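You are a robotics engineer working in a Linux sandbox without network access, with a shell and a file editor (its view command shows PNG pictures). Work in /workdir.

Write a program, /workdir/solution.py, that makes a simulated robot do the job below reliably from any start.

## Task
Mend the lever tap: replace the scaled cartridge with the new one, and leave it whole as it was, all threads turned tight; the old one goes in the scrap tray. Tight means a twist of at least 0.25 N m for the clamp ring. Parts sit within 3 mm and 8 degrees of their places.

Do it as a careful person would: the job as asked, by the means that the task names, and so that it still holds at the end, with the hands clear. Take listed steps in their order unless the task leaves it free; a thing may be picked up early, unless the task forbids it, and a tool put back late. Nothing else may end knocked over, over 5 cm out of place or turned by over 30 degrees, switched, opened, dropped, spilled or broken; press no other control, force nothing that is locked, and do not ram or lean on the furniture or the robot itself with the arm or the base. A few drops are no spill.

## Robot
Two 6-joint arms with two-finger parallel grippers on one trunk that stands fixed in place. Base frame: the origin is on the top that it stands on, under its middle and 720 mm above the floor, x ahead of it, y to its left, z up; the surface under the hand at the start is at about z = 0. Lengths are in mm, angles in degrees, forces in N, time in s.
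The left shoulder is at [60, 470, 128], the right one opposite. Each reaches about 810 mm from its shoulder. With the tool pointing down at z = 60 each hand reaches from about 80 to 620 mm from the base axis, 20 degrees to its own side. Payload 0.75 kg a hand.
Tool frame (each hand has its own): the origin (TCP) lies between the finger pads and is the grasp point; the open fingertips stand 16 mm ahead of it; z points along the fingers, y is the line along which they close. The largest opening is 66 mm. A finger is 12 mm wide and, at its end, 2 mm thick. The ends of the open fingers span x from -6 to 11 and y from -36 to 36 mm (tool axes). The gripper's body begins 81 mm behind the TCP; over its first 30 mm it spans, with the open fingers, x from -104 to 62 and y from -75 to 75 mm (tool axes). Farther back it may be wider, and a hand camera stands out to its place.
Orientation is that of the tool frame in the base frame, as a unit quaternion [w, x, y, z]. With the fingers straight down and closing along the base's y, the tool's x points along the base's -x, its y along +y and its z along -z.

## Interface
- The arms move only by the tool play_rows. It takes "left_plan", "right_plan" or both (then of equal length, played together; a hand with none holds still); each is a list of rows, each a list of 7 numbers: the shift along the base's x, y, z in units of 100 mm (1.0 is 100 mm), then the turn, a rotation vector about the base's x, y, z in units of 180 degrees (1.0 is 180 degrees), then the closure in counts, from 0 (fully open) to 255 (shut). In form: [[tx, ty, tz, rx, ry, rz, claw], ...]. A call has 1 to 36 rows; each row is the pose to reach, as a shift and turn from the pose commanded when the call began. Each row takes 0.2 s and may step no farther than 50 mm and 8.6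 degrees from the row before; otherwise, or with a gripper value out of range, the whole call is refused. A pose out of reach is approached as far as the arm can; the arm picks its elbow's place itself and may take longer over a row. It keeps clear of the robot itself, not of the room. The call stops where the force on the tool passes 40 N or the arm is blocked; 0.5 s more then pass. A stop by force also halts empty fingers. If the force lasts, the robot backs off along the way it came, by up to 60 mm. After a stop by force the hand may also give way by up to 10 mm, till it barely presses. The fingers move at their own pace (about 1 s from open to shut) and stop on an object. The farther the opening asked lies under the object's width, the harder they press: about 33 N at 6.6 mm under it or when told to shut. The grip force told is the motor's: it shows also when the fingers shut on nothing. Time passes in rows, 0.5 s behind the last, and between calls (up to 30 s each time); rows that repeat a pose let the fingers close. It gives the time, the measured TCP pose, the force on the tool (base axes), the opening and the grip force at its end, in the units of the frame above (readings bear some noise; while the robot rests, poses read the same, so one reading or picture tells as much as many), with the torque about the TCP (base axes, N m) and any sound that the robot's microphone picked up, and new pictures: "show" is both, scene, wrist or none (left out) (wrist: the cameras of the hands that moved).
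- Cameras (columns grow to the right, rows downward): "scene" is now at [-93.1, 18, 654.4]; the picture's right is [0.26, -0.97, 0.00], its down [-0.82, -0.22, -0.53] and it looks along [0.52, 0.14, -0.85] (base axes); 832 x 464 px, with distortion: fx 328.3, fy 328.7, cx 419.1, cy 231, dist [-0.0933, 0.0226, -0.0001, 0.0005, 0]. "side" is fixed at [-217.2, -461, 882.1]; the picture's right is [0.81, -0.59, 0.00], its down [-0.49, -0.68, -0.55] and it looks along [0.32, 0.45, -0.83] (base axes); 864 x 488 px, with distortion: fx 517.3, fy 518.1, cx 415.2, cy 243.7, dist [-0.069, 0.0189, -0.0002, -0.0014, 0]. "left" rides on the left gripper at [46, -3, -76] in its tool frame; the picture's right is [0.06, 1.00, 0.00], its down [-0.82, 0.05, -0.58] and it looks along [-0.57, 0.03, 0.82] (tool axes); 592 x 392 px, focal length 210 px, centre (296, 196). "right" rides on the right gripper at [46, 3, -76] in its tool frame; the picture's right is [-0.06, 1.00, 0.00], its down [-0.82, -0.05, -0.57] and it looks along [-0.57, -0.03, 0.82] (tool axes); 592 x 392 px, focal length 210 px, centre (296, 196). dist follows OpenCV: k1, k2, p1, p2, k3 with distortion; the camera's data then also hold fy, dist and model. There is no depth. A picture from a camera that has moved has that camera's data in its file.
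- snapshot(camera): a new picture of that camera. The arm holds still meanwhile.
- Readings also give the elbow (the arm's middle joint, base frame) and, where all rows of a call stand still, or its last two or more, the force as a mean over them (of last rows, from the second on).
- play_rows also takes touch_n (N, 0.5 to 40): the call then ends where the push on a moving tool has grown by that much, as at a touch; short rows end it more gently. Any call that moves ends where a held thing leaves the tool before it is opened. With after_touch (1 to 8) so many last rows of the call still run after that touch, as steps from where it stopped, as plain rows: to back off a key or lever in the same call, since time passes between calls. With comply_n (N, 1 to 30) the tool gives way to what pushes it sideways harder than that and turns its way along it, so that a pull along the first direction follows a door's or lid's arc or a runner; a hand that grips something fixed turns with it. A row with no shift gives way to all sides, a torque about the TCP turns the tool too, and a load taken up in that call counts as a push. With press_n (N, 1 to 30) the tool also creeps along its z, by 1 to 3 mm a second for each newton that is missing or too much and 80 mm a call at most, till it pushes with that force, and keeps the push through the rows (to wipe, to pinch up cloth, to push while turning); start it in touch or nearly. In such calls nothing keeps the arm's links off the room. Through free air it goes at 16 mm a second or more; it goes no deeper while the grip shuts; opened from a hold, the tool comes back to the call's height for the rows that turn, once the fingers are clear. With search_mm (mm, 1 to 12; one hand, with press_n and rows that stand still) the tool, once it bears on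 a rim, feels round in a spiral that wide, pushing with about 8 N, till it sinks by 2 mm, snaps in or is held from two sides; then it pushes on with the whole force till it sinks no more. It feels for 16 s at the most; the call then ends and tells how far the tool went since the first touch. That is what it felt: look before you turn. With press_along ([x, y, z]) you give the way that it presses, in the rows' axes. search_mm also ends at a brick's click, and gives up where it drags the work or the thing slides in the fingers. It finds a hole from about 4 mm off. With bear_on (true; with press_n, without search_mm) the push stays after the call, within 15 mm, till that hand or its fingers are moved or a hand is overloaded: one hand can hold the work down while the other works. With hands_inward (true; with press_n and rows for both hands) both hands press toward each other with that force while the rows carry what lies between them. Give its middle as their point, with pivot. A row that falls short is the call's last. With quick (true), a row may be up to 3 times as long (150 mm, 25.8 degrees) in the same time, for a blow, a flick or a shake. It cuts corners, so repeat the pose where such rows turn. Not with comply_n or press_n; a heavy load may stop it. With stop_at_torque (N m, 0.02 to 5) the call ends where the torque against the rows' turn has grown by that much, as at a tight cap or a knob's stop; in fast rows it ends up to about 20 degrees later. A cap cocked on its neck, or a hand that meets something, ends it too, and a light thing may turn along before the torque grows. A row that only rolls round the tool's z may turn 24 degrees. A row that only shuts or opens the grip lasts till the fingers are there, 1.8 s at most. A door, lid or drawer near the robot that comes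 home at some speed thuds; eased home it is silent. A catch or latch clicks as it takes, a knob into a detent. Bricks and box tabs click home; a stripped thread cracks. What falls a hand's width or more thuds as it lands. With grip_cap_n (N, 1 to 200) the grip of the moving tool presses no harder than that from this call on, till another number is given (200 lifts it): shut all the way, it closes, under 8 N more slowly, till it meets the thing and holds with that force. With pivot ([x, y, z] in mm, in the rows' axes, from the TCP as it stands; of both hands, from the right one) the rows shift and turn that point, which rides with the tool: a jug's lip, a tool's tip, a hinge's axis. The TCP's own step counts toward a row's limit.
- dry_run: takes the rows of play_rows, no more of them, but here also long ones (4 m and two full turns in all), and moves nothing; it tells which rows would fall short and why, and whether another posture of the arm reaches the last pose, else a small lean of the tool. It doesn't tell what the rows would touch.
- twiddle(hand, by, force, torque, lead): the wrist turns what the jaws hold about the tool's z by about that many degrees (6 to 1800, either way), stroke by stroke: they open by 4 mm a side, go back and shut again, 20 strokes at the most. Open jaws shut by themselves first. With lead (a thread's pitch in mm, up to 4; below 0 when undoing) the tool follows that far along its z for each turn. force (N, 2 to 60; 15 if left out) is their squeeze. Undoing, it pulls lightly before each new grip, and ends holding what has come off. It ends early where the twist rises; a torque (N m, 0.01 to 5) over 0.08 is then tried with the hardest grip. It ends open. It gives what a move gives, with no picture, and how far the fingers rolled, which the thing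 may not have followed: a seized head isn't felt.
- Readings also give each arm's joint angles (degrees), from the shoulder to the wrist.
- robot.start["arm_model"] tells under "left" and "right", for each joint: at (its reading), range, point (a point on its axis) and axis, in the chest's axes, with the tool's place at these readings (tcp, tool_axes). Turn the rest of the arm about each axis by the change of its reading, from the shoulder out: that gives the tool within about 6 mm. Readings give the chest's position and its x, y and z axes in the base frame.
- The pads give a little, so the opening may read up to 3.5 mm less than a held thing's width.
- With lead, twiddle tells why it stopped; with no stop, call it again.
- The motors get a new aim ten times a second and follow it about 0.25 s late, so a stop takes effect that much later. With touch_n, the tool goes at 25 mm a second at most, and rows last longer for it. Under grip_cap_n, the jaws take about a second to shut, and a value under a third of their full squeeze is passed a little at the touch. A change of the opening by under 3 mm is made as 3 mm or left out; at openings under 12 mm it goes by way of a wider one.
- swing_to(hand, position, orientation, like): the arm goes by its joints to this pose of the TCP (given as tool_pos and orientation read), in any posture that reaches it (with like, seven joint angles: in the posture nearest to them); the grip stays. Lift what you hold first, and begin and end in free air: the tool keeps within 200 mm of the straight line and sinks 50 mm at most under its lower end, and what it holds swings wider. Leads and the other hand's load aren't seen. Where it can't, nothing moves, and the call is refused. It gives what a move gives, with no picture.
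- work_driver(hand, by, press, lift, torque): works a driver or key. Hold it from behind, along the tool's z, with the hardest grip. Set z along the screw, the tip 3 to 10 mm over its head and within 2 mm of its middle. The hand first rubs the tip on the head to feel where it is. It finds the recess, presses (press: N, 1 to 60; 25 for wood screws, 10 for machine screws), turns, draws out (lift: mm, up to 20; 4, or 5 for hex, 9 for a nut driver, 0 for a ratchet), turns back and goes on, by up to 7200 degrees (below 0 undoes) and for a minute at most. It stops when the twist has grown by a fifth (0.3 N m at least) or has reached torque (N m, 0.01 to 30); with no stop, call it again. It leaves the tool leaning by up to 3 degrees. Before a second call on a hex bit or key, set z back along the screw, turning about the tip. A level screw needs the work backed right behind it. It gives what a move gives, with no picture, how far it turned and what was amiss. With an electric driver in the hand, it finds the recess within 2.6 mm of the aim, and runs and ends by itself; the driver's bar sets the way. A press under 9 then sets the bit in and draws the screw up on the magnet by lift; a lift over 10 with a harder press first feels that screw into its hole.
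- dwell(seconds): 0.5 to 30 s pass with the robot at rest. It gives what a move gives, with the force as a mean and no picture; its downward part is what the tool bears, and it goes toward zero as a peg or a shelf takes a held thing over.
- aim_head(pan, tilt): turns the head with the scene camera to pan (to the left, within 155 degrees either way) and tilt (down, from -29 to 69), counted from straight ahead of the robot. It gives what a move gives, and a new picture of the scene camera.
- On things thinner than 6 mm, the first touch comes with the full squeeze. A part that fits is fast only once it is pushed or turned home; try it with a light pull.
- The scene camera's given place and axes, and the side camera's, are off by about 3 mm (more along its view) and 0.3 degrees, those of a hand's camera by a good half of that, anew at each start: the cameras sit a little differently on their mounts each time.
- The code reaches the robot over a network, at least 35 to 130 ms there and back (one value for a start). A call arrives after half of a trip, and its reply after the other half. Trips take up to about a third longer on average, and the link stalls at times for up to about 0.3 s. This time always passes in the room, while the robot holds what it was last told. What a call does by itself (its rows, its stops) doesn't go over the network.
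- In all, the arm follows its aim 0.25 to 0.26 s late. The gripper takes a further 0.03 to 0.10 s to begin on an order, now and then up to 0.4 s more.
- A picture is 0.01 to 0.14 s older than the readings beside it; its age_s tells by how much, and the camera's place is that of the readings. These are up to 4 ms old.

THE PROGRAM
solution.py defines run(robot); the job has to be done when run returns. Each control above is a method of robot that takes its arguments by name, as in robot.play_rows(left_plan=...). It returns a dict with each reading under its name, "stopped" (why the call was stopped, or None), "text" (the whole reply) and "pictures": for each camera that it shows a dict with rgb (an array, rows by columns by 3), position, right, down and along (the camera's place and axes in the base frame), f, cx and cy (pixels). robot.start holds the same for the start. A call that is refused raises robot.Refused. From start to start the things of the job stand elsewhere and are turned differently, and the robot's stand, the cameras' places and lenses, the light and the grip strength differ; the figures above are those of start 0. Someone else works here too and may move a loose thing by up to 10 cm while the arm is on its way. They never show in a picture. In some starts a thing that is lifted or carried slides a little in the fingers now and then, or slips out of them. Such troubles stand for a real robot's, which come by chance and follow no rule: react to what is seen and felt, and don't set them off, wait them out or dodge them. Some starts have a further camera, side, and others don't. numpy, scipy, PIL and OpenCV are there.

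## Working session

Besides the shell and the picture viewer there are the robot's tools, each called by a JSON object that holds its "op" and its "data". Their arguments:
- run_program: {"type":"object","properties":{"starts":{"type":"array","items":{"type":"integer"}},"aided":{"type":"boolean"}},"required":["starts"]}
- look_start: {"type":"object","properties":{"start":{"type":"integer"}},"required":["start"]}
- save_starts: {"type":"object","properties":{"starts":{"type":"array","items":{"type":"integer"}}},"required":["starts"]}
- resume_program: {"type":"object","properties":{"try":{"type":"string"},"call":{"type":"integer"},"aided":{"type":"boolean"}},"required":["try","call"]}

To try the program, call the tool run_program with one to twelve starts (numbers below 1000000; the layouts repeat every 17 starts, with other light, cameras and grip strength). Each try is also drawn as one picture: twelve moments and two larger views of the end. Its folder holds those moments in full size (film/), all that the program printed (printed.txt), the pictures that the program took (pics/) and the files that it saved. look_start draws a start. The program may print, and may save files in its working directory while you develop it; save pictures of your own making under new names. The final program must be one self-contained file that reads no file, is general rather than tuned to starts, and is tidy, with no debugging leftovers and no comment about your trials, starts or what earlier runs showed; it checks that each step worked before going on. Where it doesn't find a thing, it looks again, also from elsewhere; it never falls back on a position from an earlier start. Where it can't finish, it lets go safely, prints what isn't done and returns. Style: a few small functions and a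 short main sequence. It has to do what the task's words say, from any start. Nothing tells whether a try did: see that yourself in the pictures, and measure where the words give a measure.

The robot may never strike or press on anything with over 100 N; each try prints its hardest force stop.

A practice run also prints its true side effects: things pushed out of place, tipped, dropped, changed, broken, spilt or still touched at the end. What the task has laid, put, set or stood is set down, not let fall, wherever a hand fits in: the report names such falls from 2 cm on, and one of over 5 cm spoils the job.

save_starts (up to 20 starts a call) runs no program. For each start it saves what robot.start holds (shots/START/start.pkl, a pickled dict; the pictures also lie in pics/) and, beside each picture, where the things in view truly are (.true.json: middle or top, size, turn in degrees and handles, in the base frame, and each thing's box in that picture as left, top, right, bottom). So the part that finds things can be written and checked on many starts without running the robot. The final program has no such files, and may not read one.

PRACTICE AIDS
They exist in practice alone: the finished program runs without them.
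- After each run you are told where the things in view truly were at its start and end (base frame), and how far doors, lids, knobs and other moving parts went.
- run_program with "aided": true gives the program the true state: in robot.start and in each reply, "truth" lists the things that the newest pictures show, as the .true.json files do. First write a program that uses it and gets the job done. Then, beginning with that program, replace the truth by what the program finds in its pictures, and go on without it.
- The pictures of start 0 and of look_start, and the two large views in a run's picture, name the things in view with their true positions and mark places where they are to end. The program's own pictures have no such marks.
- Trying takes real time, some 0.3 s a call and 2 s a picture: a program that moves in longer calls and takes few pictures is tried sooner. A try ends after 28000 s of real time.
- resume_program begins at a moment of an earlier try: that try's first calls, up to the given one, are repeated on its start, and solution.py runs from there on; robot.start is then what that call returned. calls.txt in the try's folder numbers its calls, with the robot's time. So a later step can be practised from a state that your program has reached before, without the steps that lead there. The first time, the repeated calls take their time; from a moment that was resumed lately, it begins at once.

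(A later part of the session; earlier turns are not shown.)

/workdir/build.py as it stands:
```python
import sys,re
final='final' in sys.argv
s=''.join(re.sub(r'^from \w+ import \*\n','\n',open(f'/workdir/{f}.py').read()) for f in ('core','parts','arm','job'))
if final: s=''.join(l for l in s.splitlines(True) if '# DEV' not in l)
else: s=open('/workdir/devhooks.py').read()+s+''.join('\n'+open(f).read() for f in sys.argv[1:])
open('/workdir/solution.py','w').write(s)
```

```bash
cd /workdir && cat tools/exp_tumble.py && cat tools/t_two.py && cat tools/lv.py && cat tools/vs.py && cat tools/sumry.py && cat tools/ed.py && cat tools/q.py; ls runs | tail -30
```

```text
_sight = sight
def sight(job, arm, views, part, around):
    t = [q for q in _S['truth'] or [] if q['name'].endswith(part.name) or part.name == 'old cartridge' and q['name'].startswith('scaled')]
    seen = _sight(job, arm, views, part, around)
    if t: note('   truth', t[0]['centre'], 'tilt', t[0].get('tilt'), 'seen' if seen else 'NOT SEEN')
    return seen
def run(robot):
    job = Job(robot); mark(job, 'exp'); arm = job.right
    rng = np.random.default_rng(int(abs(sum(robot.start['right_tool_pos']) * 1000)))
    survey(job); calibrate(arm, [(arc(19.4, 147.5, -60, 240), ANY)], 195)
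    real = globals()['park']
    def drop(job, arm):
        part = arm.part; goal = job.parking(arm, arm)[0][-1]
        lean = rng.uniform(45, 75)
        travel(arm, goal.level(200), 6)
        arm.move(Pose([*goal.at[:2], 200], upright(yaw_of(goal.axes), -lean)))
        arm.move(arm.pose().level(rng.uniform(100, 170)))
        arm.grip(66); arm.move(goal.level(200))
        note('DROP', part.name, goal.at)
        globals()['park'] = real
    for part, step in ((job.handle, lambda: pull_off(job, job.handle)), (job.dome, lambda: pull_off(job, job.dome)),
                 (job.new, lambda: (job.new.upset or (pick_up(job, arm, job.new), park(job, arm)), stand_up(job, arm, job.new)))):
        globals()['park'] = drop
        note('RESULT', part.name, attempt(job, step))
    rest(arm)
from lv import *
import time,solution as S,re,glob
S.note=lambda *a:None
s0=pickle.load(open('/workdir/shots/0/start.pkl','rb'))
class R: start=s0
C=[('030_start25',(40,77),'handle',[54,-64,0],140),('030_start53',(396,410),'handle',[320,-205,0],90)]
for d in sorted(glob.glob('/workdir/runs/028_start*')):
    L=re.findall(r'#(\d+) LOOK (.*)',open(d+'/log.txt').read())
    for name in sys.argv[2:]:
        ns=[int(n) for n,m in L if m==name]
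        if len(ns)<2: continue
        t=[q for q in pickle.load(open(d+'/v%03d.pkl'%ns[0],'rb'))['truth'] or [] if q['name'].endswith(name)]
        if t and t[0]['centre'][2]>0 and t[0]['tilt']:
            c=np.array(t[0]['centre'],float)
            C.append((d.split('/')[-1],ns,name,c,t[0]['tilt']))
ims=[]
for d,ns,name,at,tilt in C[int(sys.argv[1])::2]:
    vs=[load(f'/workdir/runs/{d}/v%03d.pkl'%n) for n in ns]
    job=Job(R);arm=job.right;arm.tap=vs[0].tap;part=[p for p in job.parts if p.name==name][0];part.upset=True;t0=time.time()
    at=np.array(at,float)
    if name=='handle' and '028' in d:
        at=max((search_part(job,arm,vs,part,at+o) for o in [np.zeros(3)]),key=lambda e:e[0])[1]@part.spine[0]
    sc,p=search_part(job,arm,vs,part,at)
    print(d,name,tilt,'| %.2f'%sc,'%.0f'%tilt_of(p.axes),'%.0fs'%(time.time()-t0),flush=True)
    v=vs[1];px=v.project(p@[0,-37*(part.lever>0),13]).astype(int).clip([70,60],[520,330])
    im=draw(v,[(part.edges,p)],1.9,(px[0]-70,px[1]-60,px[0]+70,px[1]+60));cv2.putText(im,'%s t%d %.2f %d'%(d[-2:],tilt,sc,tilt_of(p.axes)),(2,12),0,.45,(255,255,255));ims.append(im)
mont(ims,6,f'/workdir/tmp/a{sys.argv[1]}.png')
import sys,pickle;sys.path.insert(0,'/workdir')
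from solution import *
def load(f):
    d=pickle.load(open(f,'rb'));v=View.__new__(View)
    v.rgb=d['rgb'].astype(np.float32);v.pose=Pose(*d['pose']);v.tool=Pose(*d['tool']);v.stated=Pose(*d['stated']);v.focal=d['focal'];v.centre=d['centre'];v.dist=np.zeros(5)
    v.joints=d['joints'];v.opening=d['opening'];v.d=d
    sm=cv2.GaussianBlur(v.rgb,(0,0),0.7);v.slopes=[np.gradient(sm,axis=a) for a in (1,0)]
    v.tap=d['tap'] and Pose(*d['tap']);v.held=d['held'] and Pose(*d['held'][1:])
    return v
def draw(v,items,scale=2,crop=None,gain=1.0):
    im=cv2.resize((v.rgb*gain).clip(0,255).astype('uint8')[...,::-1],None,fx=scale,fy=scale,interpolation=cv2.INTER_CUBIC).copy()
    for k,(edges,pose) in enumerate(items):
        if pose is None: continue
        for e,c in edges(pose.inverse()@v.pose.at):
            for p in (v.project(pose@e)+.5)*scale: cv2.circle(im,(int(p[0]),int(p[1])),1,[(0,255,255),(255,0,255),(0,255,0)][k%3],-1)
    if crop: im=im[int(crop[1]*scale):int(crop[3]*scale),int(crop[0]*scale):int(crop[2]*scale)]
    return im
def mont(ims,cols,out='/workdir/tmp/a.png'):
    h=max(i.shape[0] for i in ims);w=max(i.shape[1] for i in ims)
    ims=[cv2.copyMakeBorder(i,0,h-i.shape[0],0,w-i.shape[1],0) for i in ims]
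    while len(ims)%cols: ims.append(np.zeros_like(ims[0]))
    cv2.imwrite(out,np.vstack([np.hstack(ims[k:k+cols]) for k in range(0,len(ims),cols)]))
PAL=[(200,0,0),(0,150,0),(0,0,220),(0,160,200),(180,0,180),(160,160,0),(0,0,0),(120,120,255),(120,200,120),(255,140,100),(100,100,100),(0,80,130)]
def scat(x,y,c=None,xl=None,yl=None,title='',S=300):
    x,y=np.array(x),np.array(y);xl=xl or tuple(np.percentile(x,[.3,99.7]));yl=yl or tuple(np.percentile(y,[.3,99.7]))
    im=np.full((S,S,3),255,'uint8');px=lambda a:int((a-xl[0])/(xl[1]-xl[0])*(S-1));py=lambda a:int((yl[1]-a)/(yl[1]-yl[0])*(S-1))
    cv2.line(im,(px(0),0),(px(0),S),(200,200,200));cv2.line(im,(0,py(0)),(S,py(0)),(200,200,200));cv2.rectangle(im,(0,0),(S-1,S-1),(0,0,0))
    for k in range(len(x)): cv2.circle(im,(px(x[k]),py(y[k])),1,PAL[int(c[k])%12] if c is not None else PAL[0],-1)
    cv2.putText(im,'%s x%.2f..%.2f y%.2f..%.2f'%(title,*xl,*yl),(3,12),0,.38,(0,0,0));return im
# usage: vs.py run_dir n1 n2 ... : montage of hand views
from lv import *
d='/workdir/runs/'+sys.argv[1];ims=[]
for n in sys.argv[2:]:
    v=load(d+'/v%03d.pkl'%int(n));im=draw(v,[],0.9);cv2.putText(im,'%s %s y%d l%d'%(n,v.tool.at.round(),yaw_of(v.tool.axes),lean_of(v.tool.axes)),(2,14),0,.5,(0,255,255));ims.append(im)
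mont(ims,3)
import sys,glob,re
for d in sorted(glob.glob(f'/workdir/runs/{sys.argv[1]}_start*'),key=lambda d:int(d.split('start')[1])):
    s=int(d.split('start')[1]);L=open(d+'/printed.txt').read().splitlines()
    print('---',s,'layout',s%17,L[-1][:150])
    pat=sys.argv[2] if len(sys.argv)>2 else 'TROUBLE|>>(?!.*heard: (pop|snap)$)'
    for l in open(d+'/log.txt').read().splitlines():
        if re.search(pat,l): print('   ',l[:200])
def sub(f, a, b):
    s=open(f).read(); assert s.count(a)==1,(f,a,s.count(a)); open(f,'w').write(s.replace(a,b))
def between(f, a, b, new):
    s=open(f).read(); i=s.index(a); j=s.index(b,i); open(f,'w').write(s[:i]+new+s[j:])
from lv import *
part=tap_parts()[0];part.upset=True;ims=[]
st=list(part.stances())
for d,ns in (('030_start53',(410,396)),('028_start4',(31,34)),('028_start6',(35,38))):
    vs=[load(f'/workdir/runs/{d}/v%03d.pkl'%n) for n in ns]
    c=np.array([356,-229,0.] if '53' in d else [q for q in vs[0].d['truth'] if q['name'].endswith('handle')][0]['centre'],float)*[1,1,0]
    G=[]
    for k in (2,8):
        for y in range(0,360,2):
            p=Pose(ORIGIN).turned(y)@st[k][0];G.append(p.moved((c-p@[0,-37,15])*[1,1,0]))
    f=scan(vs[0],part.edges,G,12,1.5)
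    sc,p=best_of(refine(vs,part,q,2) for _,q in f[:6]);print(d,'%.2f'%f[0][0],'%.2f'%sc,tilt_of(p.axes))
    for v in vs:
        o=part.edges(p.inverse()@v.pose.at)
        print('   ',' '.join('%d:%.2f'%(len(e[0]),likeness(v,[e],p)[0]) for e in o))
        px=v.project(p@[0,-37,13]).astype(int).clip([70,60],[520,330])
        im=draw(v,[(part.edges,p)],3.6,(px[0]-70,px[1]-60,px[0]+70,px[1]+60))
        if v is vs[1]:
            l=np.log(cv2.GaussianBlur(vs[0].rgb,(0,0),.8).clip(1));g=l[...,1]-l[...,0];u=np.median(g[g>.05]);px=vs[0].project(p@[0,-37,13]).astype(int).clip([70,60],[520,330])
            m=((1-g/u).clip(0,1)*255).astype('uint8')[px[1]-60:px[1]+60,px[0]-70:px[0]+70]
            im=cv2.resize(np.dstack([m]*3),None,fx=3.6,fy=3.6)
        ims.append(im)
mont(ims[::2]+ims[1::2],3)
028_start28
028_start3
028_start30
028_start31
028_start4
028_start6
029_start25
029_start33
029_start39
029_start42
029_start43
029_start44
029_start45
029_start46
029_start47
029_start48
029_start49
029_start50
030_start25
030_start33
030_start39
030_start42
030_start46
030_start50
030_start51
030_start52
030_start53
030_start54
030_start55
030_start56
```

```bash
cd /workdir && for f in core parts arm job; do cp $f.py old/${f}_v4a.py; done; python3 build.py tools/exp_tumble.py && python3 -c "import solution"
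```

```text
(no output)
```

{"op": "run_program", "data": {"starts": [0,1,2,3], "aided": true}}

```text
start 0: the program ran to its end; ended at 525 s after 243 calls; force stops 0; side effects: none; picture: runs/031_start0/film.png
truly, at the start (base frame, mm): new cartridge middle [101.0, -281.0, 37.0], turned 159.0 degrees; dome cover middle [123.0, -20.0, 113.0], turned -90.0 degrees; tap handle middle [123.0, -57.0, 139.0], turned -90.0 degrees; tap scrap top [138.0, 240.0, 4.0], turned -90.0 degrees; lever tap leaflet middle [383.0, 50.0, 133.0], turned -79.0 degrees; scrap tray middle [138.0, 240.0, 14.0], turned -90.0 degrees
truly, at the end (base frame, mm): new cartridge middle [-17.0, -243.0, 37.0], turned -115.0 degrees; clamp ring middle [123.0, -20.0, 106.0], turned -90.0 degrees; dome cover middle [243.0, -182.0, 10.0], turned -91.0 degrees; tap handle middle [255.0, -299.0, 16.0], turned -179.0 degrees; scaled cartridge middle [123.0, -20.0, 104.0], turned -90.0 degrees; tap scrap top [138.0, 240.0, 4.0], turned -90.0 degrees; scrap tray middle [138.0, 240.0, 14.0], turned -90.0 degrees; lever tap leaflet middle [383.0, 50.0, 133.0], turned -79.0 degrees

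start 1: the program ran to its end; ended at 715 s after 334 calls; force stops 0; side effects: none; picture: runs/031_start1/film.png
truly, at the start (base frame, mm): new cartridge middle [25.0, -99.0, 37.0], turned 123.0 degrees; dome cover middle [123.0, -20.0, 113.0], turned -90.0 degrees; tap handle middle [123.0, -57.0, 139.0], turned -90.0 degrees; tap scrap top [138.0, 240.0, 4.0], turned -90.0 degrees; lever tap leaflet middle [408.0, -171.0, 133.0], turned -110.0 degrees; scrap tray middle [138.0, 240.0, 14.0], turned -90.0 degrees
truly, at the end (base frame, mm): new cartridge middle [-56.0, -153.0, 37.0], turned 79.0 degrees; clamp ring middle [123.0, -20.0, 106.0], turned -90.0 degrees; dome cover middle [253.0, -502.0, 10.0], turned 178.0 degrees; tap handle middle [16.0, -231.0, 16.0], turned 17.0 degrees; scaled cartridge middle [123.0, -20.0, 104.0], turned -90.0 degrees; tap scrap top [138.0, 240.0, 4.0], turned -90.0 degrees; scrap tray middle [138.0, 240.0, 14.0], turned -90.0 degrees; lever tap leaflet middle [408.0, -171.0, 133.0], turned -110.0 degrees

start 2: the program ran to its end; ended at 544 s after 264 calls; force stops 1, the hardest at 40 N; side effects: none; picture: runs/031_start2/film.png
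truly, at the start (base frame, mm): new cartridge middle [13.0, -119.0, 37.0], turned -159.0 degrees; dome cover middle [123.0, 30.0, 113.0], turned -90.0 degrees; tap handle middle [123.0, -7.0, 139.0], turned -90.0 degrees; tap scrap top [138.0, 290.0, 4.0], turned -90.0 degrees; lever tap leaflet middle [379.0, 25.0, 133.0], turned -88.0 degrees; scrap tray middle [138.0, 290.0, 14.0], turned -90.0 degrees
truly, at the end (base frame, mm): new cartridge middle [13.0, -239.0, 37.0], turned -17.0 degrees; clamp ring middle [123.0, 30.0, 106.0], turned -90.0 degrees; dome cover middle [225.0, -294.0, 10.0], turned -85.0 degrees; tap handle middle [126.0, -262.0, 16.0], turned -153.0 degrees; scaled cartridge middle [123.0, 30.0, 104.0], turned -90.0 degrees; tap scrap top [138.0, 290.0, 4.0], turned -90.0 degrees; scrap tray middle [138.0, 290.0, 14.0], turned -90.0 degrees; lever tap leaflet middle [382.0, 26.0, 133.0], turned -87.0 degrees

start 3: the program ran to its end; ended at 1055 s after 620 calls; force stops 0; side effects: none; picture: runs/031_start3/film.png
truly, at the start (base frame, mm): new cartridge middle [256.0, -117.0, 37.0], turned 107.0 degrees; dome cover middle [173.0, -20.0, 113.0], turned -90.0 degrees; tap handle middle [173.0, -57.0, 139.0], turned -90.0 degrees; tap scrap top [188.0, 240.0, 4.0], turned -90.0 degrees; lever tap leaflet middle [483.0, 18.0, 133.0], turned -96.0 degrees; scrap tray middle [188.0, 240.0, 14.0], turned -90.0 degrees
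truly, at the end (base frame, mm): new cartridge middle [291.0, -280.0, 37.0], turned 73.0 degrees; clamp ring middle [173.0, -20.0, 106.0], turned -90.0 degrees; dome cover middle [49.0, -243.0, 10.0], turned 10.0 degrees; tap handle middle [132.0, -272.0, 16.0], turned -58.0 degrees; scaled cartridge middle [173.0, -20.0, 104.0], turned -90.0 degrees; tap scrap top [188.0, 240.0, 4.0], turned -90.0 degrees; scrap tray middle [188.0, 240.0, 14.0], turned -90.0 degrees
```

```bash
cd /workdir && for s in 0 1 2; do echo "--- $s"; grep -v -E "cal |survey|tray|leaflet|inspect|pull|grasp plan" runs/031_start$s/log.txt | cut -c1-170; done
```

```text
--- 0
#0 == exp
#18 grasp handle 41.40 [0.3 -0.4 -0.8 -0.4 0.1 0.1]
#19   >> [122.0 -18.6 172.2] heard: pop
#20 parking handle [240.0 -216.0 18.0] 90.00 0.00 1 19.38
#25 DROP handle [240.0 -216.0 18.0]
#27 newcomers [310.0 -242.0 0.0] [222.0 -6.0 0.0]
#34 sight handle 0.74 [306.3 -240.1 26.4] -23.49 177.99
#34    truth [293.0, -273.0, 13.0] tilt 177 seen
#38 close handle 0.90 [1.1 -0.5 -0.9 -0.0 0.0 -0.3]
#41 grasp handle 15.40 [0.8 -0.3 1.2 0.0 -0.2 0.3]
#44 parking handle [250.0 -246.0 16.8] 90.00 2.26 1 19.81
#46 down handle [0.4 1.2 0.2 -0.0 0.1 -0.2]
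#56 sight handle 0.74 [249.7 -188.9 26.0] -0.02 177.99
#56    truth [251.0, -223.0, 13.0] tilt 177 seen
#60 close handle 0.63 [0.2 -0.2 -0.3 0.0 -0.0 0.4]
#64 grasp handle 39.60 [1.0 -0.2 -0.7 0.0 -0.2 -0.1]
#67 parking handle [285.1 -299.9 19.0] -180.00 -50.00 21 14.14
#70 down handle [-1.4 -1.3 0.1 0.0 0.2 -0.0]
#71   >> [271.1 -301.3 49.8] stopped in row 15 (right hand): the held thing left the tool
#71 TROUBLE the handle slipped out of the fingers
#76 newcomers [340.0 -260.0 0.0] [222.0 -6.0 0.0] [78.0 -546.0 0.0]
#83 sight handle 0.82 [333.8 -259.0 25.3] 2.00 177.99
#83    truth [337.0, -295.0, 13.0] tilt 177 seen
#87 close handle 0.90 [0.7 0.4 0.3 -0.0 0.0 -0.0]
#90 grasp handle 15.40 [-0.5 0.7 0.2 0.3 -0.1 0.1]
#93 parking handle [250.0 -246.0 16.6] 90.00 2.06 1 19.81
#95 down handle [0.3 1.0 -0.6 0.2 -0.1 0.1]
#104 sight handle 0.68 [249.5 -189.6 27.7] 0.13 177.99
#104    truth [251.0, -224.0, 13.0] tilt 177 seen
#107 close handle 0.59 [0.9 -0.4 -2.1 0.0 -0.0 -0.0]
#110 grasp handle 39.80 [0.6 0.5 0.8 -0.4 -0.2 -0.1]
#113 parking handle [285.1 -299.9 19.0] -180.00 -50.00 21 14.14
#116 down handle [-0.8 -0.8 0.7 0.1 0.3 -0.2]
#117 rolled [-2.4 0.8 5.4 -0.4 0.3 0.3] [-7.1 -1.3 7.3] 41.4
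#127 sight handle 0.85 [271.1 -299.6 24.6] 49.13 177.99
#127    truth [301.0, -322.0, 13.0] tilt 177 seen
#131 close handle 0.50 [0.3 -0.9 0.6 -0.4 -0.9 0.4]
#134 grasp handle 41.40 [-0.3 0.4 -0.6 -0.2 -0.1 -0.2]
#145 parking handle [299.5 -300.0 14.6] -0.00 40.00 16 13.04
#148 down handle [-0.2 0.2 3.4 0.3 -0.0 -0.1]
#149 rolled [-2.8 1.0 9.4 -0.1 0.9 0.5] [-7.4 -3.1 9.8] 41.4
#158 sight handle 0.74 [291.1 -301.2 0.2] -90.59 0.00
#158    truth [255.0, -299.0, 16.0] tilt 0 seen
#162 close handle 0.61 [-0.5 1.4 -1.0 -0.0 0.0 0.8]
#162 RESULT handle None
#170 grasp dome cover 47.70 [0.1 0.1 -1.3 0.0 0.0 -0.3]
#171   >> [122.9 -20.6 169.1] heard: pop
#172 parking dome cover [240.0 -206.0 18.5] 90.00 0.00 1 19.58
#176   >> [239.9 -206.7 164.1] heard: thud
#177 DROP dome cover [240.0 -206.0 18.5]
#179 newcomers [240.0 -180.0 0.0] [222.0 -6.0 0.0]
#185 sight dome cover 0.77 [241.2 -185.6 -0.6] -0.69 0.00
#185    truth [243.0, -182.0, 10.0] tilt 0 seen
#189 close dome cover 0.79 [0.9 -1.4 0.7 0.0 0.0 -0.0]
#189 RESULT dome cover None
#194 sight new cartridge 0.87 [101.3 -285.8 -0.4] 0.94 0.00
#194    truth [101.0, -281.0, 37.0] tilt 0 seen
#198 close new cartridge 0.85 [0.3 0.2 -0.9 0.0 0.0 0.0]
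#202 grasp new cartridge 22.70 [0.2 -1.0 0.7 0.5 -0.1 -0.2]
#204 parking new cartridge [10.0 -236.0 55.0] 90.00 0.00 1 19.14
#208   >> [6.7 -233.3 126.6] heard: thud
#209 DROP new cartridge [10.0 -236.0 55.0]
#211 newcomers [8.0 -224.0 0.0] [220.0 -6.0 0.0] [78.0 -560.0 0.0]
#217 sight new cartridge 0.70 [4.9 -212.8 15.6] -90.31 90.00
#217    truth [4.0, -243.0, 18.0] tilt 90 seen
#220 close new cartridge 0.76 [2.3 -0.2 -1.8 -0.0 -0.0 -1.0]
#224 grasp new cartridge 22.70 [1.3 0.5 -2.2 -0.5 -0.3 0.1]
#226 parking new cartridge [10.5 -240.0 49.1] 180.00 40.00 6 19.23
#229 down new cartridge [0.0 -2.0 -3.4 -0.3 -0.8 0.3]
#230 rolled [2.7 -2.9 -0.6 0.2 -0.1 -0.0] [5.7 -5.1 4.9] 22.4
#239 sight new cartridge 0.58 [-17.1 -247.7 -3.0] -0.92 0.00
#239    truth [-17.0, -243.0, 37.0] tilt 0 seen
#242 close new cartridge 0.86 [1.7 -1.6 1.6 0.0 0.0 -0.0]
#242 RESULT new cartridge None
--- 1
#0 == exp
#21 grasp handle 41.30 [-0.5 0.8 1.2 0.4 0.2 -0.1]
#22   >> [126.3 -14.8 171.3] heard: pop
#23 parking handle [-20.0 -216.0 18.0] 90.00 0.00 1 17.82
#28 DROP handle [-20.0 -216.0 18.0]
#30 newcomers [-46.0 -108.0 0.0] [56.0 -88.0 0.0] [228.0 -12.0 0.0]
#38 sight handle 0.77 [-49.9 -105.5 28.5] -2.96 177.99
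#38    truth [-53.0, -146.0, 13.0] tilt 177 seen
#41 close handle 0.69 [-0.9 -0.6 -0.2 -0.0 0.0 0.0]
#45 grasp handle 15.40 [0.1 2.1 -0.2 0.3 -0.0 -0.2]
#48 parking handle [-20.0 -276.0 16.6] 90.00 2.09 1 17.87
#51 down handle [-0.7 1.8 1.5 0.1 0.1 0.1]
#60 sight handle 0.70 [-18.8 -219.9 27.7] 0.71 177.99
#60    truth [-21.0, -260.0, 13.0] tilt 177 seen
#61 TROUBLE the robot refused: row 4 steps farther than a row can; nothing moved
#70 sight handle 0.68 [-19.1 -219.1 25.6] 0.86 177.99
#70    truth [-21.0, -260.0, 13.0] tilt 177 seen
#71 TROUBLE the robot refused: row 4 steps farther than a row can; nothing moved
#80 sight handle 0.69 [-19.5 -218.9 26.7] 1.10 177.99
#80    truth [-21.0, -260.0, 13.0] tilt 177 seen
#84 close handle 0.78 [0.4 -0.4 0.7 -1.6 0.7 -0.4]
#87 grasp handle 39.70 [0.5 -0.6 0.3 -0.0 0.1 -0.0]
#90 parking handle [-25.1 -240.1 19.0] 0.00 -50.00 17 13.19
#93 down handle [0.7 0.6 -0.4 0.0 -0.6 -0.1]
#94 rolled [4.5 0.9 5.9 0.1 -0.7 0.0] [5.3 -4.4 15.2] 40.0
#103 sight handle 0.61 [-18.9 -239.4 1.7] 107.42 0.00
#103    truth [16.0, -231.0, 16.0] tilt 0 seen
#107 close handle 0.51 [1.2 1.2 0.6 -0.0 0.0 -0.3]
#107 RESULT handle None
#116 grasp dome cover 47.80 [-0.4 0.6 1.3 0.1 -0.1 -0.0]
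#117   >> [126.1 -14.2 175.2] heard: pop
#118 parking dome cover [-30.0 -156.0 18.5] 90.00 -0.00 1 15.15
#122   >> [-32.5 -155.0 136.6] heard: thud
#123 DROP dome cover [-30.0 -156.0 18.5]
#125 newcomers [-46.0 -186.0 0.0] [56.0 -88.0 0.0] [228.0 -12.0 0.0]
#132 sight dome cover 0.67 [-39.4 -183.2 16.7] 3.84 180.00
#132    truth [-40.0, -187.0, 10.0] tilt 180 seen
#136 close dome cover 0.71 [-1.6 0.6 2.3 -0.6 1.2 2.9]
#139 grasp dome cover 47.80 [-0.9 -1.1 -0.4 -0.2 -0.2 -0.3]
#142 parking dome cover [269.5 -500.0 14.6] -0.00 40.00 16 14.00
#145 down dome cover [-0.0 -0.0 0.3 0.1 -0.1 0.2]
#146 rolled [-11.5 -0.9 10.7 0.0 3.1 -0.1] [-13.1 -0.4 25.1] 47.8
#154 sight dome cover 0.39 [221.5 -508.3 -1.4] -0.96 0.00
#156 newcomers [206.0 -512.0 0.0] [56.0 -88.0 0.0] [228.0 -10.0 0.0]
#162 sight dome cover 0.75 [207.6 -508.3 18.6] 0.71 180.00
#166 close dome cover 0.69 [1.9 -0.6 -1.6 0.0 -0.0 -0.0]
#170 grasp dome cover 47.80 [0.0 -0.2 -0.1 -0.1 -0.3 -0.1]
#173 parking dome cover [269.5 -500.0 14.6] 0.00 40.00 16 14.00
#176 down dome cover [0.7 0.2 1.5 -0.1 0.0 0.3]
#177 rolled [-10.3 -1.5 12.0 0.1 3.0 -0.3] [-13.0 -1.2 26.5] 47.8
#185 sight dome cover 0.56 [258.7 -501.8 20.1] 179.56 90.00
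#185    truth [247.0, -502.0, 24.0] tilt 90 seen
#190 close dome cover 0.54 [-1.2 0.5 3.9 0.0 0.0 0.4]
#194 grasp dome cover 47.80 [-0.6 -1.0 -1.0 -0.1 0.4 -0.2]
#197 parking dome cover [269.5 -500.0 14.6] -0.00 40.00 7 14.00
#200 down dome cover [-0.1 -0.1 -0.3 0.1 0.0 0.1]
#201 rolled [-3.1 -0.7 3.6 -0.1 0.8 -0.0] [-6.3 -2.0 8.2] 47.8
#209 sight dome cover 0.80 [255.9 -501.9 -1.9] 0.86 0.00
#209    truth [253.0, -502.0, 10.0] tilt 0 seen
#213 close dome cover 0.81 [1.1 -0.1 1.8 0.0 0.0 0.0]
#213 RESULT dome cover None
#218 sight new cartridge 0.84 [34.7 -94.7 1.1] 0.06 0.00
#218    truth [32.0, -99.0, 37.0] tilt 0 seen
#221 close new cartridge 0.83 [-0.3 -0.4 -0.8 -0.0 0.0 0.0]
#225 grasp new cartridge 22.40 [1.4 -0.2 -0.6 -0.2 -0.3 -0.2]
#227 parking new cartridge [100.0 -276.0 55.0] 90.00 -0.00 1 17.55
#231   >> [102.0 -275.0 131.4] heard: thud
#232 DROP new cartridge [100.0 -276.0 55.0]
#234 newcomers [106.0 -274.0 0.0] [228.0 -12.0 0.0] [62.0 -84.0 0.0]
#240 sight new cartridge 0.70 [100.5 -256.5 16.8] -89.45 90.00
#240    truth [98.0, -295.0, 18.0] tilt 90 seen
#243 close new cartridge 0.76 [-0.7 0.5 -0.2 -0.0 -0.0 0.8]
#246 grasp new cartridge 22.40 [0.7 1.4 -0.4 0.2 -0.1 0.2]
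#248 parking new cartridge [-49.5 -150.0 49.1] 180.00 40.00 7 13.79
#251 down new cartridge [0.7 0.7 -1.0 0.1 -0.2 -0.1]
#252 rolled [2.5 -0.7 0.3 -0.5 -0.1 -0.1] [6.4 -5.7 0.2] 22.4
#261 sight new cartridge 0.71 [-49.4 -151.4 18.9] -1.09 90.00
#261    truth [-14.0, -155.0, 18.0] tilt 90 seen
#265 close new cartridge 0.80 [1.3 0.2 -1.6 0.0 0.0 -0.0]
#269 grasp new cartridge 22.70 [-0.2 1.0 -1.3 0.1 0.3 -0.2]
#271 parking new cartridge [-49.5 -150.0 49.1] 180.00 40.00 7 13.79
#273 down new cartridge [-0.6 0.3 0.6 0.1 0.2 -0.2]
#274 rolled [1.4 -0.6 1.8 -0.5 -0.4 0.3] [6.0 -5.8 0.8] 22.7
#283 sight new cartridge 0.71 [-52.1 -148.9 17.7] -0.35 90.00
#283    truth [-17.0, -153.0, 18.0] tilt 90 seen
#287 close new cartridge 0.82 [1.1 -1.5 -0.3 0.0 0.0 1.0]
#290 grasp new cartridge 22.40 [0.6 -0.7 0.9 -0.1 -0.0 0.2]
#292 parking new cartridge [-49.5 -150.0 49.1] 180.00 40.00 7 13.79
#295 down new cartridge [0.1 0.2 2.1 -0.0 -0.4 0.1]
#296 rolled [1.9 -1.5 3.4 -0.3 0.0 0.0] [5.9 -5.7 0.1] 22.4
#305 sight new cartridge 0.75 [-52.1 -159.4 18.1] -6.79 90.00
#305    truth [-17.0, -167.0, 18.0] tilt 90 seen
#309 close new cartridge 0.89 [1.5 -0.6 -1.3 0.0 0.0 0.5]
#313 grasp new cartridge 22.40 [0.4 -0.6 -0.5 -0.4 0.2 0.2]
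#315 parking new cartridge [-49.5 -150.0 49.1] -180.00 40.00 4 13.79
#318 down new cartridge [0.6 -0.9 2.2 -0.2 -0.3 -0.1]
#319 rolled [4.2 -0.8 5.9 -0.2 -0.2 -0.1] [5.5 -4.4 1.9] 22.4
#328 sight new cartridge 0.81 [-54.9 -150.7 1.4] 1.10 0.00
#328    truth [-56.0, -153.0, 37.0] tilt 0 seen
#331 close new cartridge 0.87 [0.1 0.6 -0.6 0.0 0.0 0.0]
#331 RESULT new cartridge None
--- 2
#0 == exp
#19 grasp handle 41.40 [0.1 -1.1 0.8 -0.3 0.0 0.1]
#20   >> [126.0 29.8 172.3] heard: pop
#21 parking handle [220.0 -246.0 18.0] 90.00 0.00 1 18.12
#27 DROP handle [220.0 -246.0 18.0]
#29 newcomers [288.0 -208.0 0.0] [232.0 38.0 0.0]
#36 sight handle 0.79 [273.6 -205.0 25.5] 18.51 177.99
#36    truth [289.0, -233.0, 13.0] tilt 177 seen
#39 close handle 0.59 [-1.0 -0.8 -1.6 -0.0 -0.0 0.2]
#43 grasp handle 15.20 [0.8 0.3 0.3 0.2 -0.1 -0.2]
#46 parking handle [230.0 -262.3 18.5] 90.00 -18.11 1 18.65
#49 down handle [1.9 1.2 -2.2 0.4 -0.1 0.2]
#58 sight handle 0.76 [232.8 -217.0 24.2] 0.29 177.99
#58    truth [237.0, -248.0, 13.0] tilt 177 seen
#62 close handle 0.65 [0.4 1.5 1.7 -0.0 0.0 0.4]
#67 grasp handle 40.00 [0.9 -0.4 -0.0 -0.1 -0.3 0.1]
#70 parking handle [149.5 -249.9 14.6] -0.00 40.00 19 14.96
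#73 down handle [-0.2 1.5 -1.0 -0.2 0.6 -0.7]
#74 rolled [-1.0 0.5 0.5 0.0 -0.2 0.8] [-5.5 -4.3 2.9] 38.1
#84 sight handle 0.65 [154.9 -251.8 -0.9] -64.04 0.00
#84    truth [126.0, -262.0, 16.0] tilt 0 seen
#87 close handle 0.57 [0.1 0.2 -1.4 -0.0 -0.0 -0.3]
#87 RESULT handle None
#100 grasp dome cover 47.70 [0.0 0.1 -0.1 -0.0 0.1 -0.0]
#101   >> [125.4 29.9 173.5] heard: pop
#102 parking dome cover [-10.0 -236.0 18.5] 90.00 -0.00 1 18.03
#107 DROP dome cover [-10.0 -236.0 18.5]
#109 newcomers [-4.0 -272.0 0.0] [186.0 -238.0 0.0] [232.0 42.0 0.0]
#115 sight dome cover 0.70 [-14.6 -272.2 18.1] -0.56 180.00
#119 close dome cover 0.67 [-0.3 -0.2 -0.2 -0.0 0.0 0.5]
#121 grasp dome cover 47.00 [0.2 -0.2 -0.0 0.4 -0.2 0.2]
#124 parking dome cover [-29.5 -240.0 14.6] 180.00 40.00 16 17.93
#127 down dome cover [-0.9 -0.1 1.7 0.1 -0.1 -0.1]
#128   >> [-15.7 -240.3 30.9] stopped in row 16 (right hand): the force on the tool passed its limit at 40 N (the readings are from after the stop)
#128 rolled [13.8 -0.3 16.3 -0.3 -2.9 -1.2] [-2.0 0.6 0.6] 47.0
#136 sight dome cover 0.23 [15.3 -237.4 -0.3] -0.82 0.00
#136    truth [29.0, -237.0, 10.0] tilt 180 NOT SEEN
#138 newcomers [34.0 -240.0 0.0] [186.0 -238.0 0.0] [232.0 40.0 0.0]
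#144 sight dome cover 0.64 [26.5 -239.9 18.5] 0.61 180.00
#144    truth [29.0, -237.0, 10.0] tilt 180 seen
#148 close dome cover 0.65 [-0.4 0.8 -0.7 -0.0 0.0 -0.6]
#151 grasp dome cover 48.10 [-1.3 0.9 -0.2 -0.1 0.2 0.4]
#162 parking dome cover [249.5 -310.0 14.6] 0.00 40.00 16 16.91
#165 down dome cover [0.7 0.4 1.9 -0.1 0.1 -0.4]
#166 rolled [-10.5 0.7 13.8 0.1 2.4 0.9] [-15.4 -5.4 26.7] 48.1
#174 sight dome cover 0.61 [238.9 -314.8 22.4] -179.25 90.00
#174    truth [235.0, -308.0, 25.0] tilt 90 seen
#178 close dome cover 0.73 [-1.7 0.9 0.2 -0.0 0.0 0.5]
#181 grasp dome cover 47.40 [-1.1 1.6 -0.6 -0.1 -0.3 0.3]
#192 parking dome cover [229.5 -300.0 14.6] -0.00 40.00 4 17.22
#195 down dome cover [-0.5 0.0 0.2 0.4 -0.0 -0.2]
#196 rolled [-2.4 -1.0 4.4 -0.3 0.7 0.1] [-5.2 -3.4 7.5] 47.4
#204 sight dome cover 0.78 [219.9 -301.1 -1.6] -0.78 0.00
#204    truth [225.0, -294.0, 10.0] tilt 0 seen
#208 close dome cover 0.75 [-0.6 -0.4 0.7 0.0 0.0 0.0]
#208 RESULT dome cover None
#212 sight new cartridge 0.89 [13.8 -120.6 0.3] -0.00 0.00
#212    truth [13.0, -119.0, 37.0] tilt 0 seen
#217 close new cartridge 0.87 [-0.5 -0.3 -0.2 0.0 -0.0 -0.0]
#222 grasp new cartridge 22.60 [-0.3 -0.1 -0.7 0.2 0.0 0.1]
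#224 parking new cartridge [230.0 -216.0 55.0] 90.00 0.00 1 18.66
#229 DROP new cartridge [230.0 -216.0 55.0]
#231 newcomers [246.0 -204.0 0.0] [232.0 42.0 0.0]
#237 sight new cartridge 0.73 [233.1 -191.0 14.0] -90.12 90.00
#237    truth [236.0, -221.0, 18.0] tilt 90 seen
#240 close new cartridge 0.84 [-0.8 -1.0 -1.3 0.0 -0.0 -1.0]
#245 grasp new cartridge 22.60 [-0.8 -0.6 -0.1 -0.3 0.0 -0.3]
#247 parking new cartridge [10.5 -240.0 49.1] -180.00 40.00 2 18.21
#250 down new cartridge [-0.5 0.1 -0.2 -0.2 0.1 0.4]
#251 rolled [2.5 0.3 1.9 -0.2 -0.4 -0.4] [4.7 -3.9 2.9] 22.2
#260 sight new cartridge 0.84 [11.0 -241.7 -0.4] 0.48 0.00
#260    truth [13.0, -239.0, 37.0] tilt 0 seen
#263 close new cartridge 0.85 [0.2 0.0 -1.1 0.0 -0.0 -0.0]
#263 RESULT new cartridge None
```

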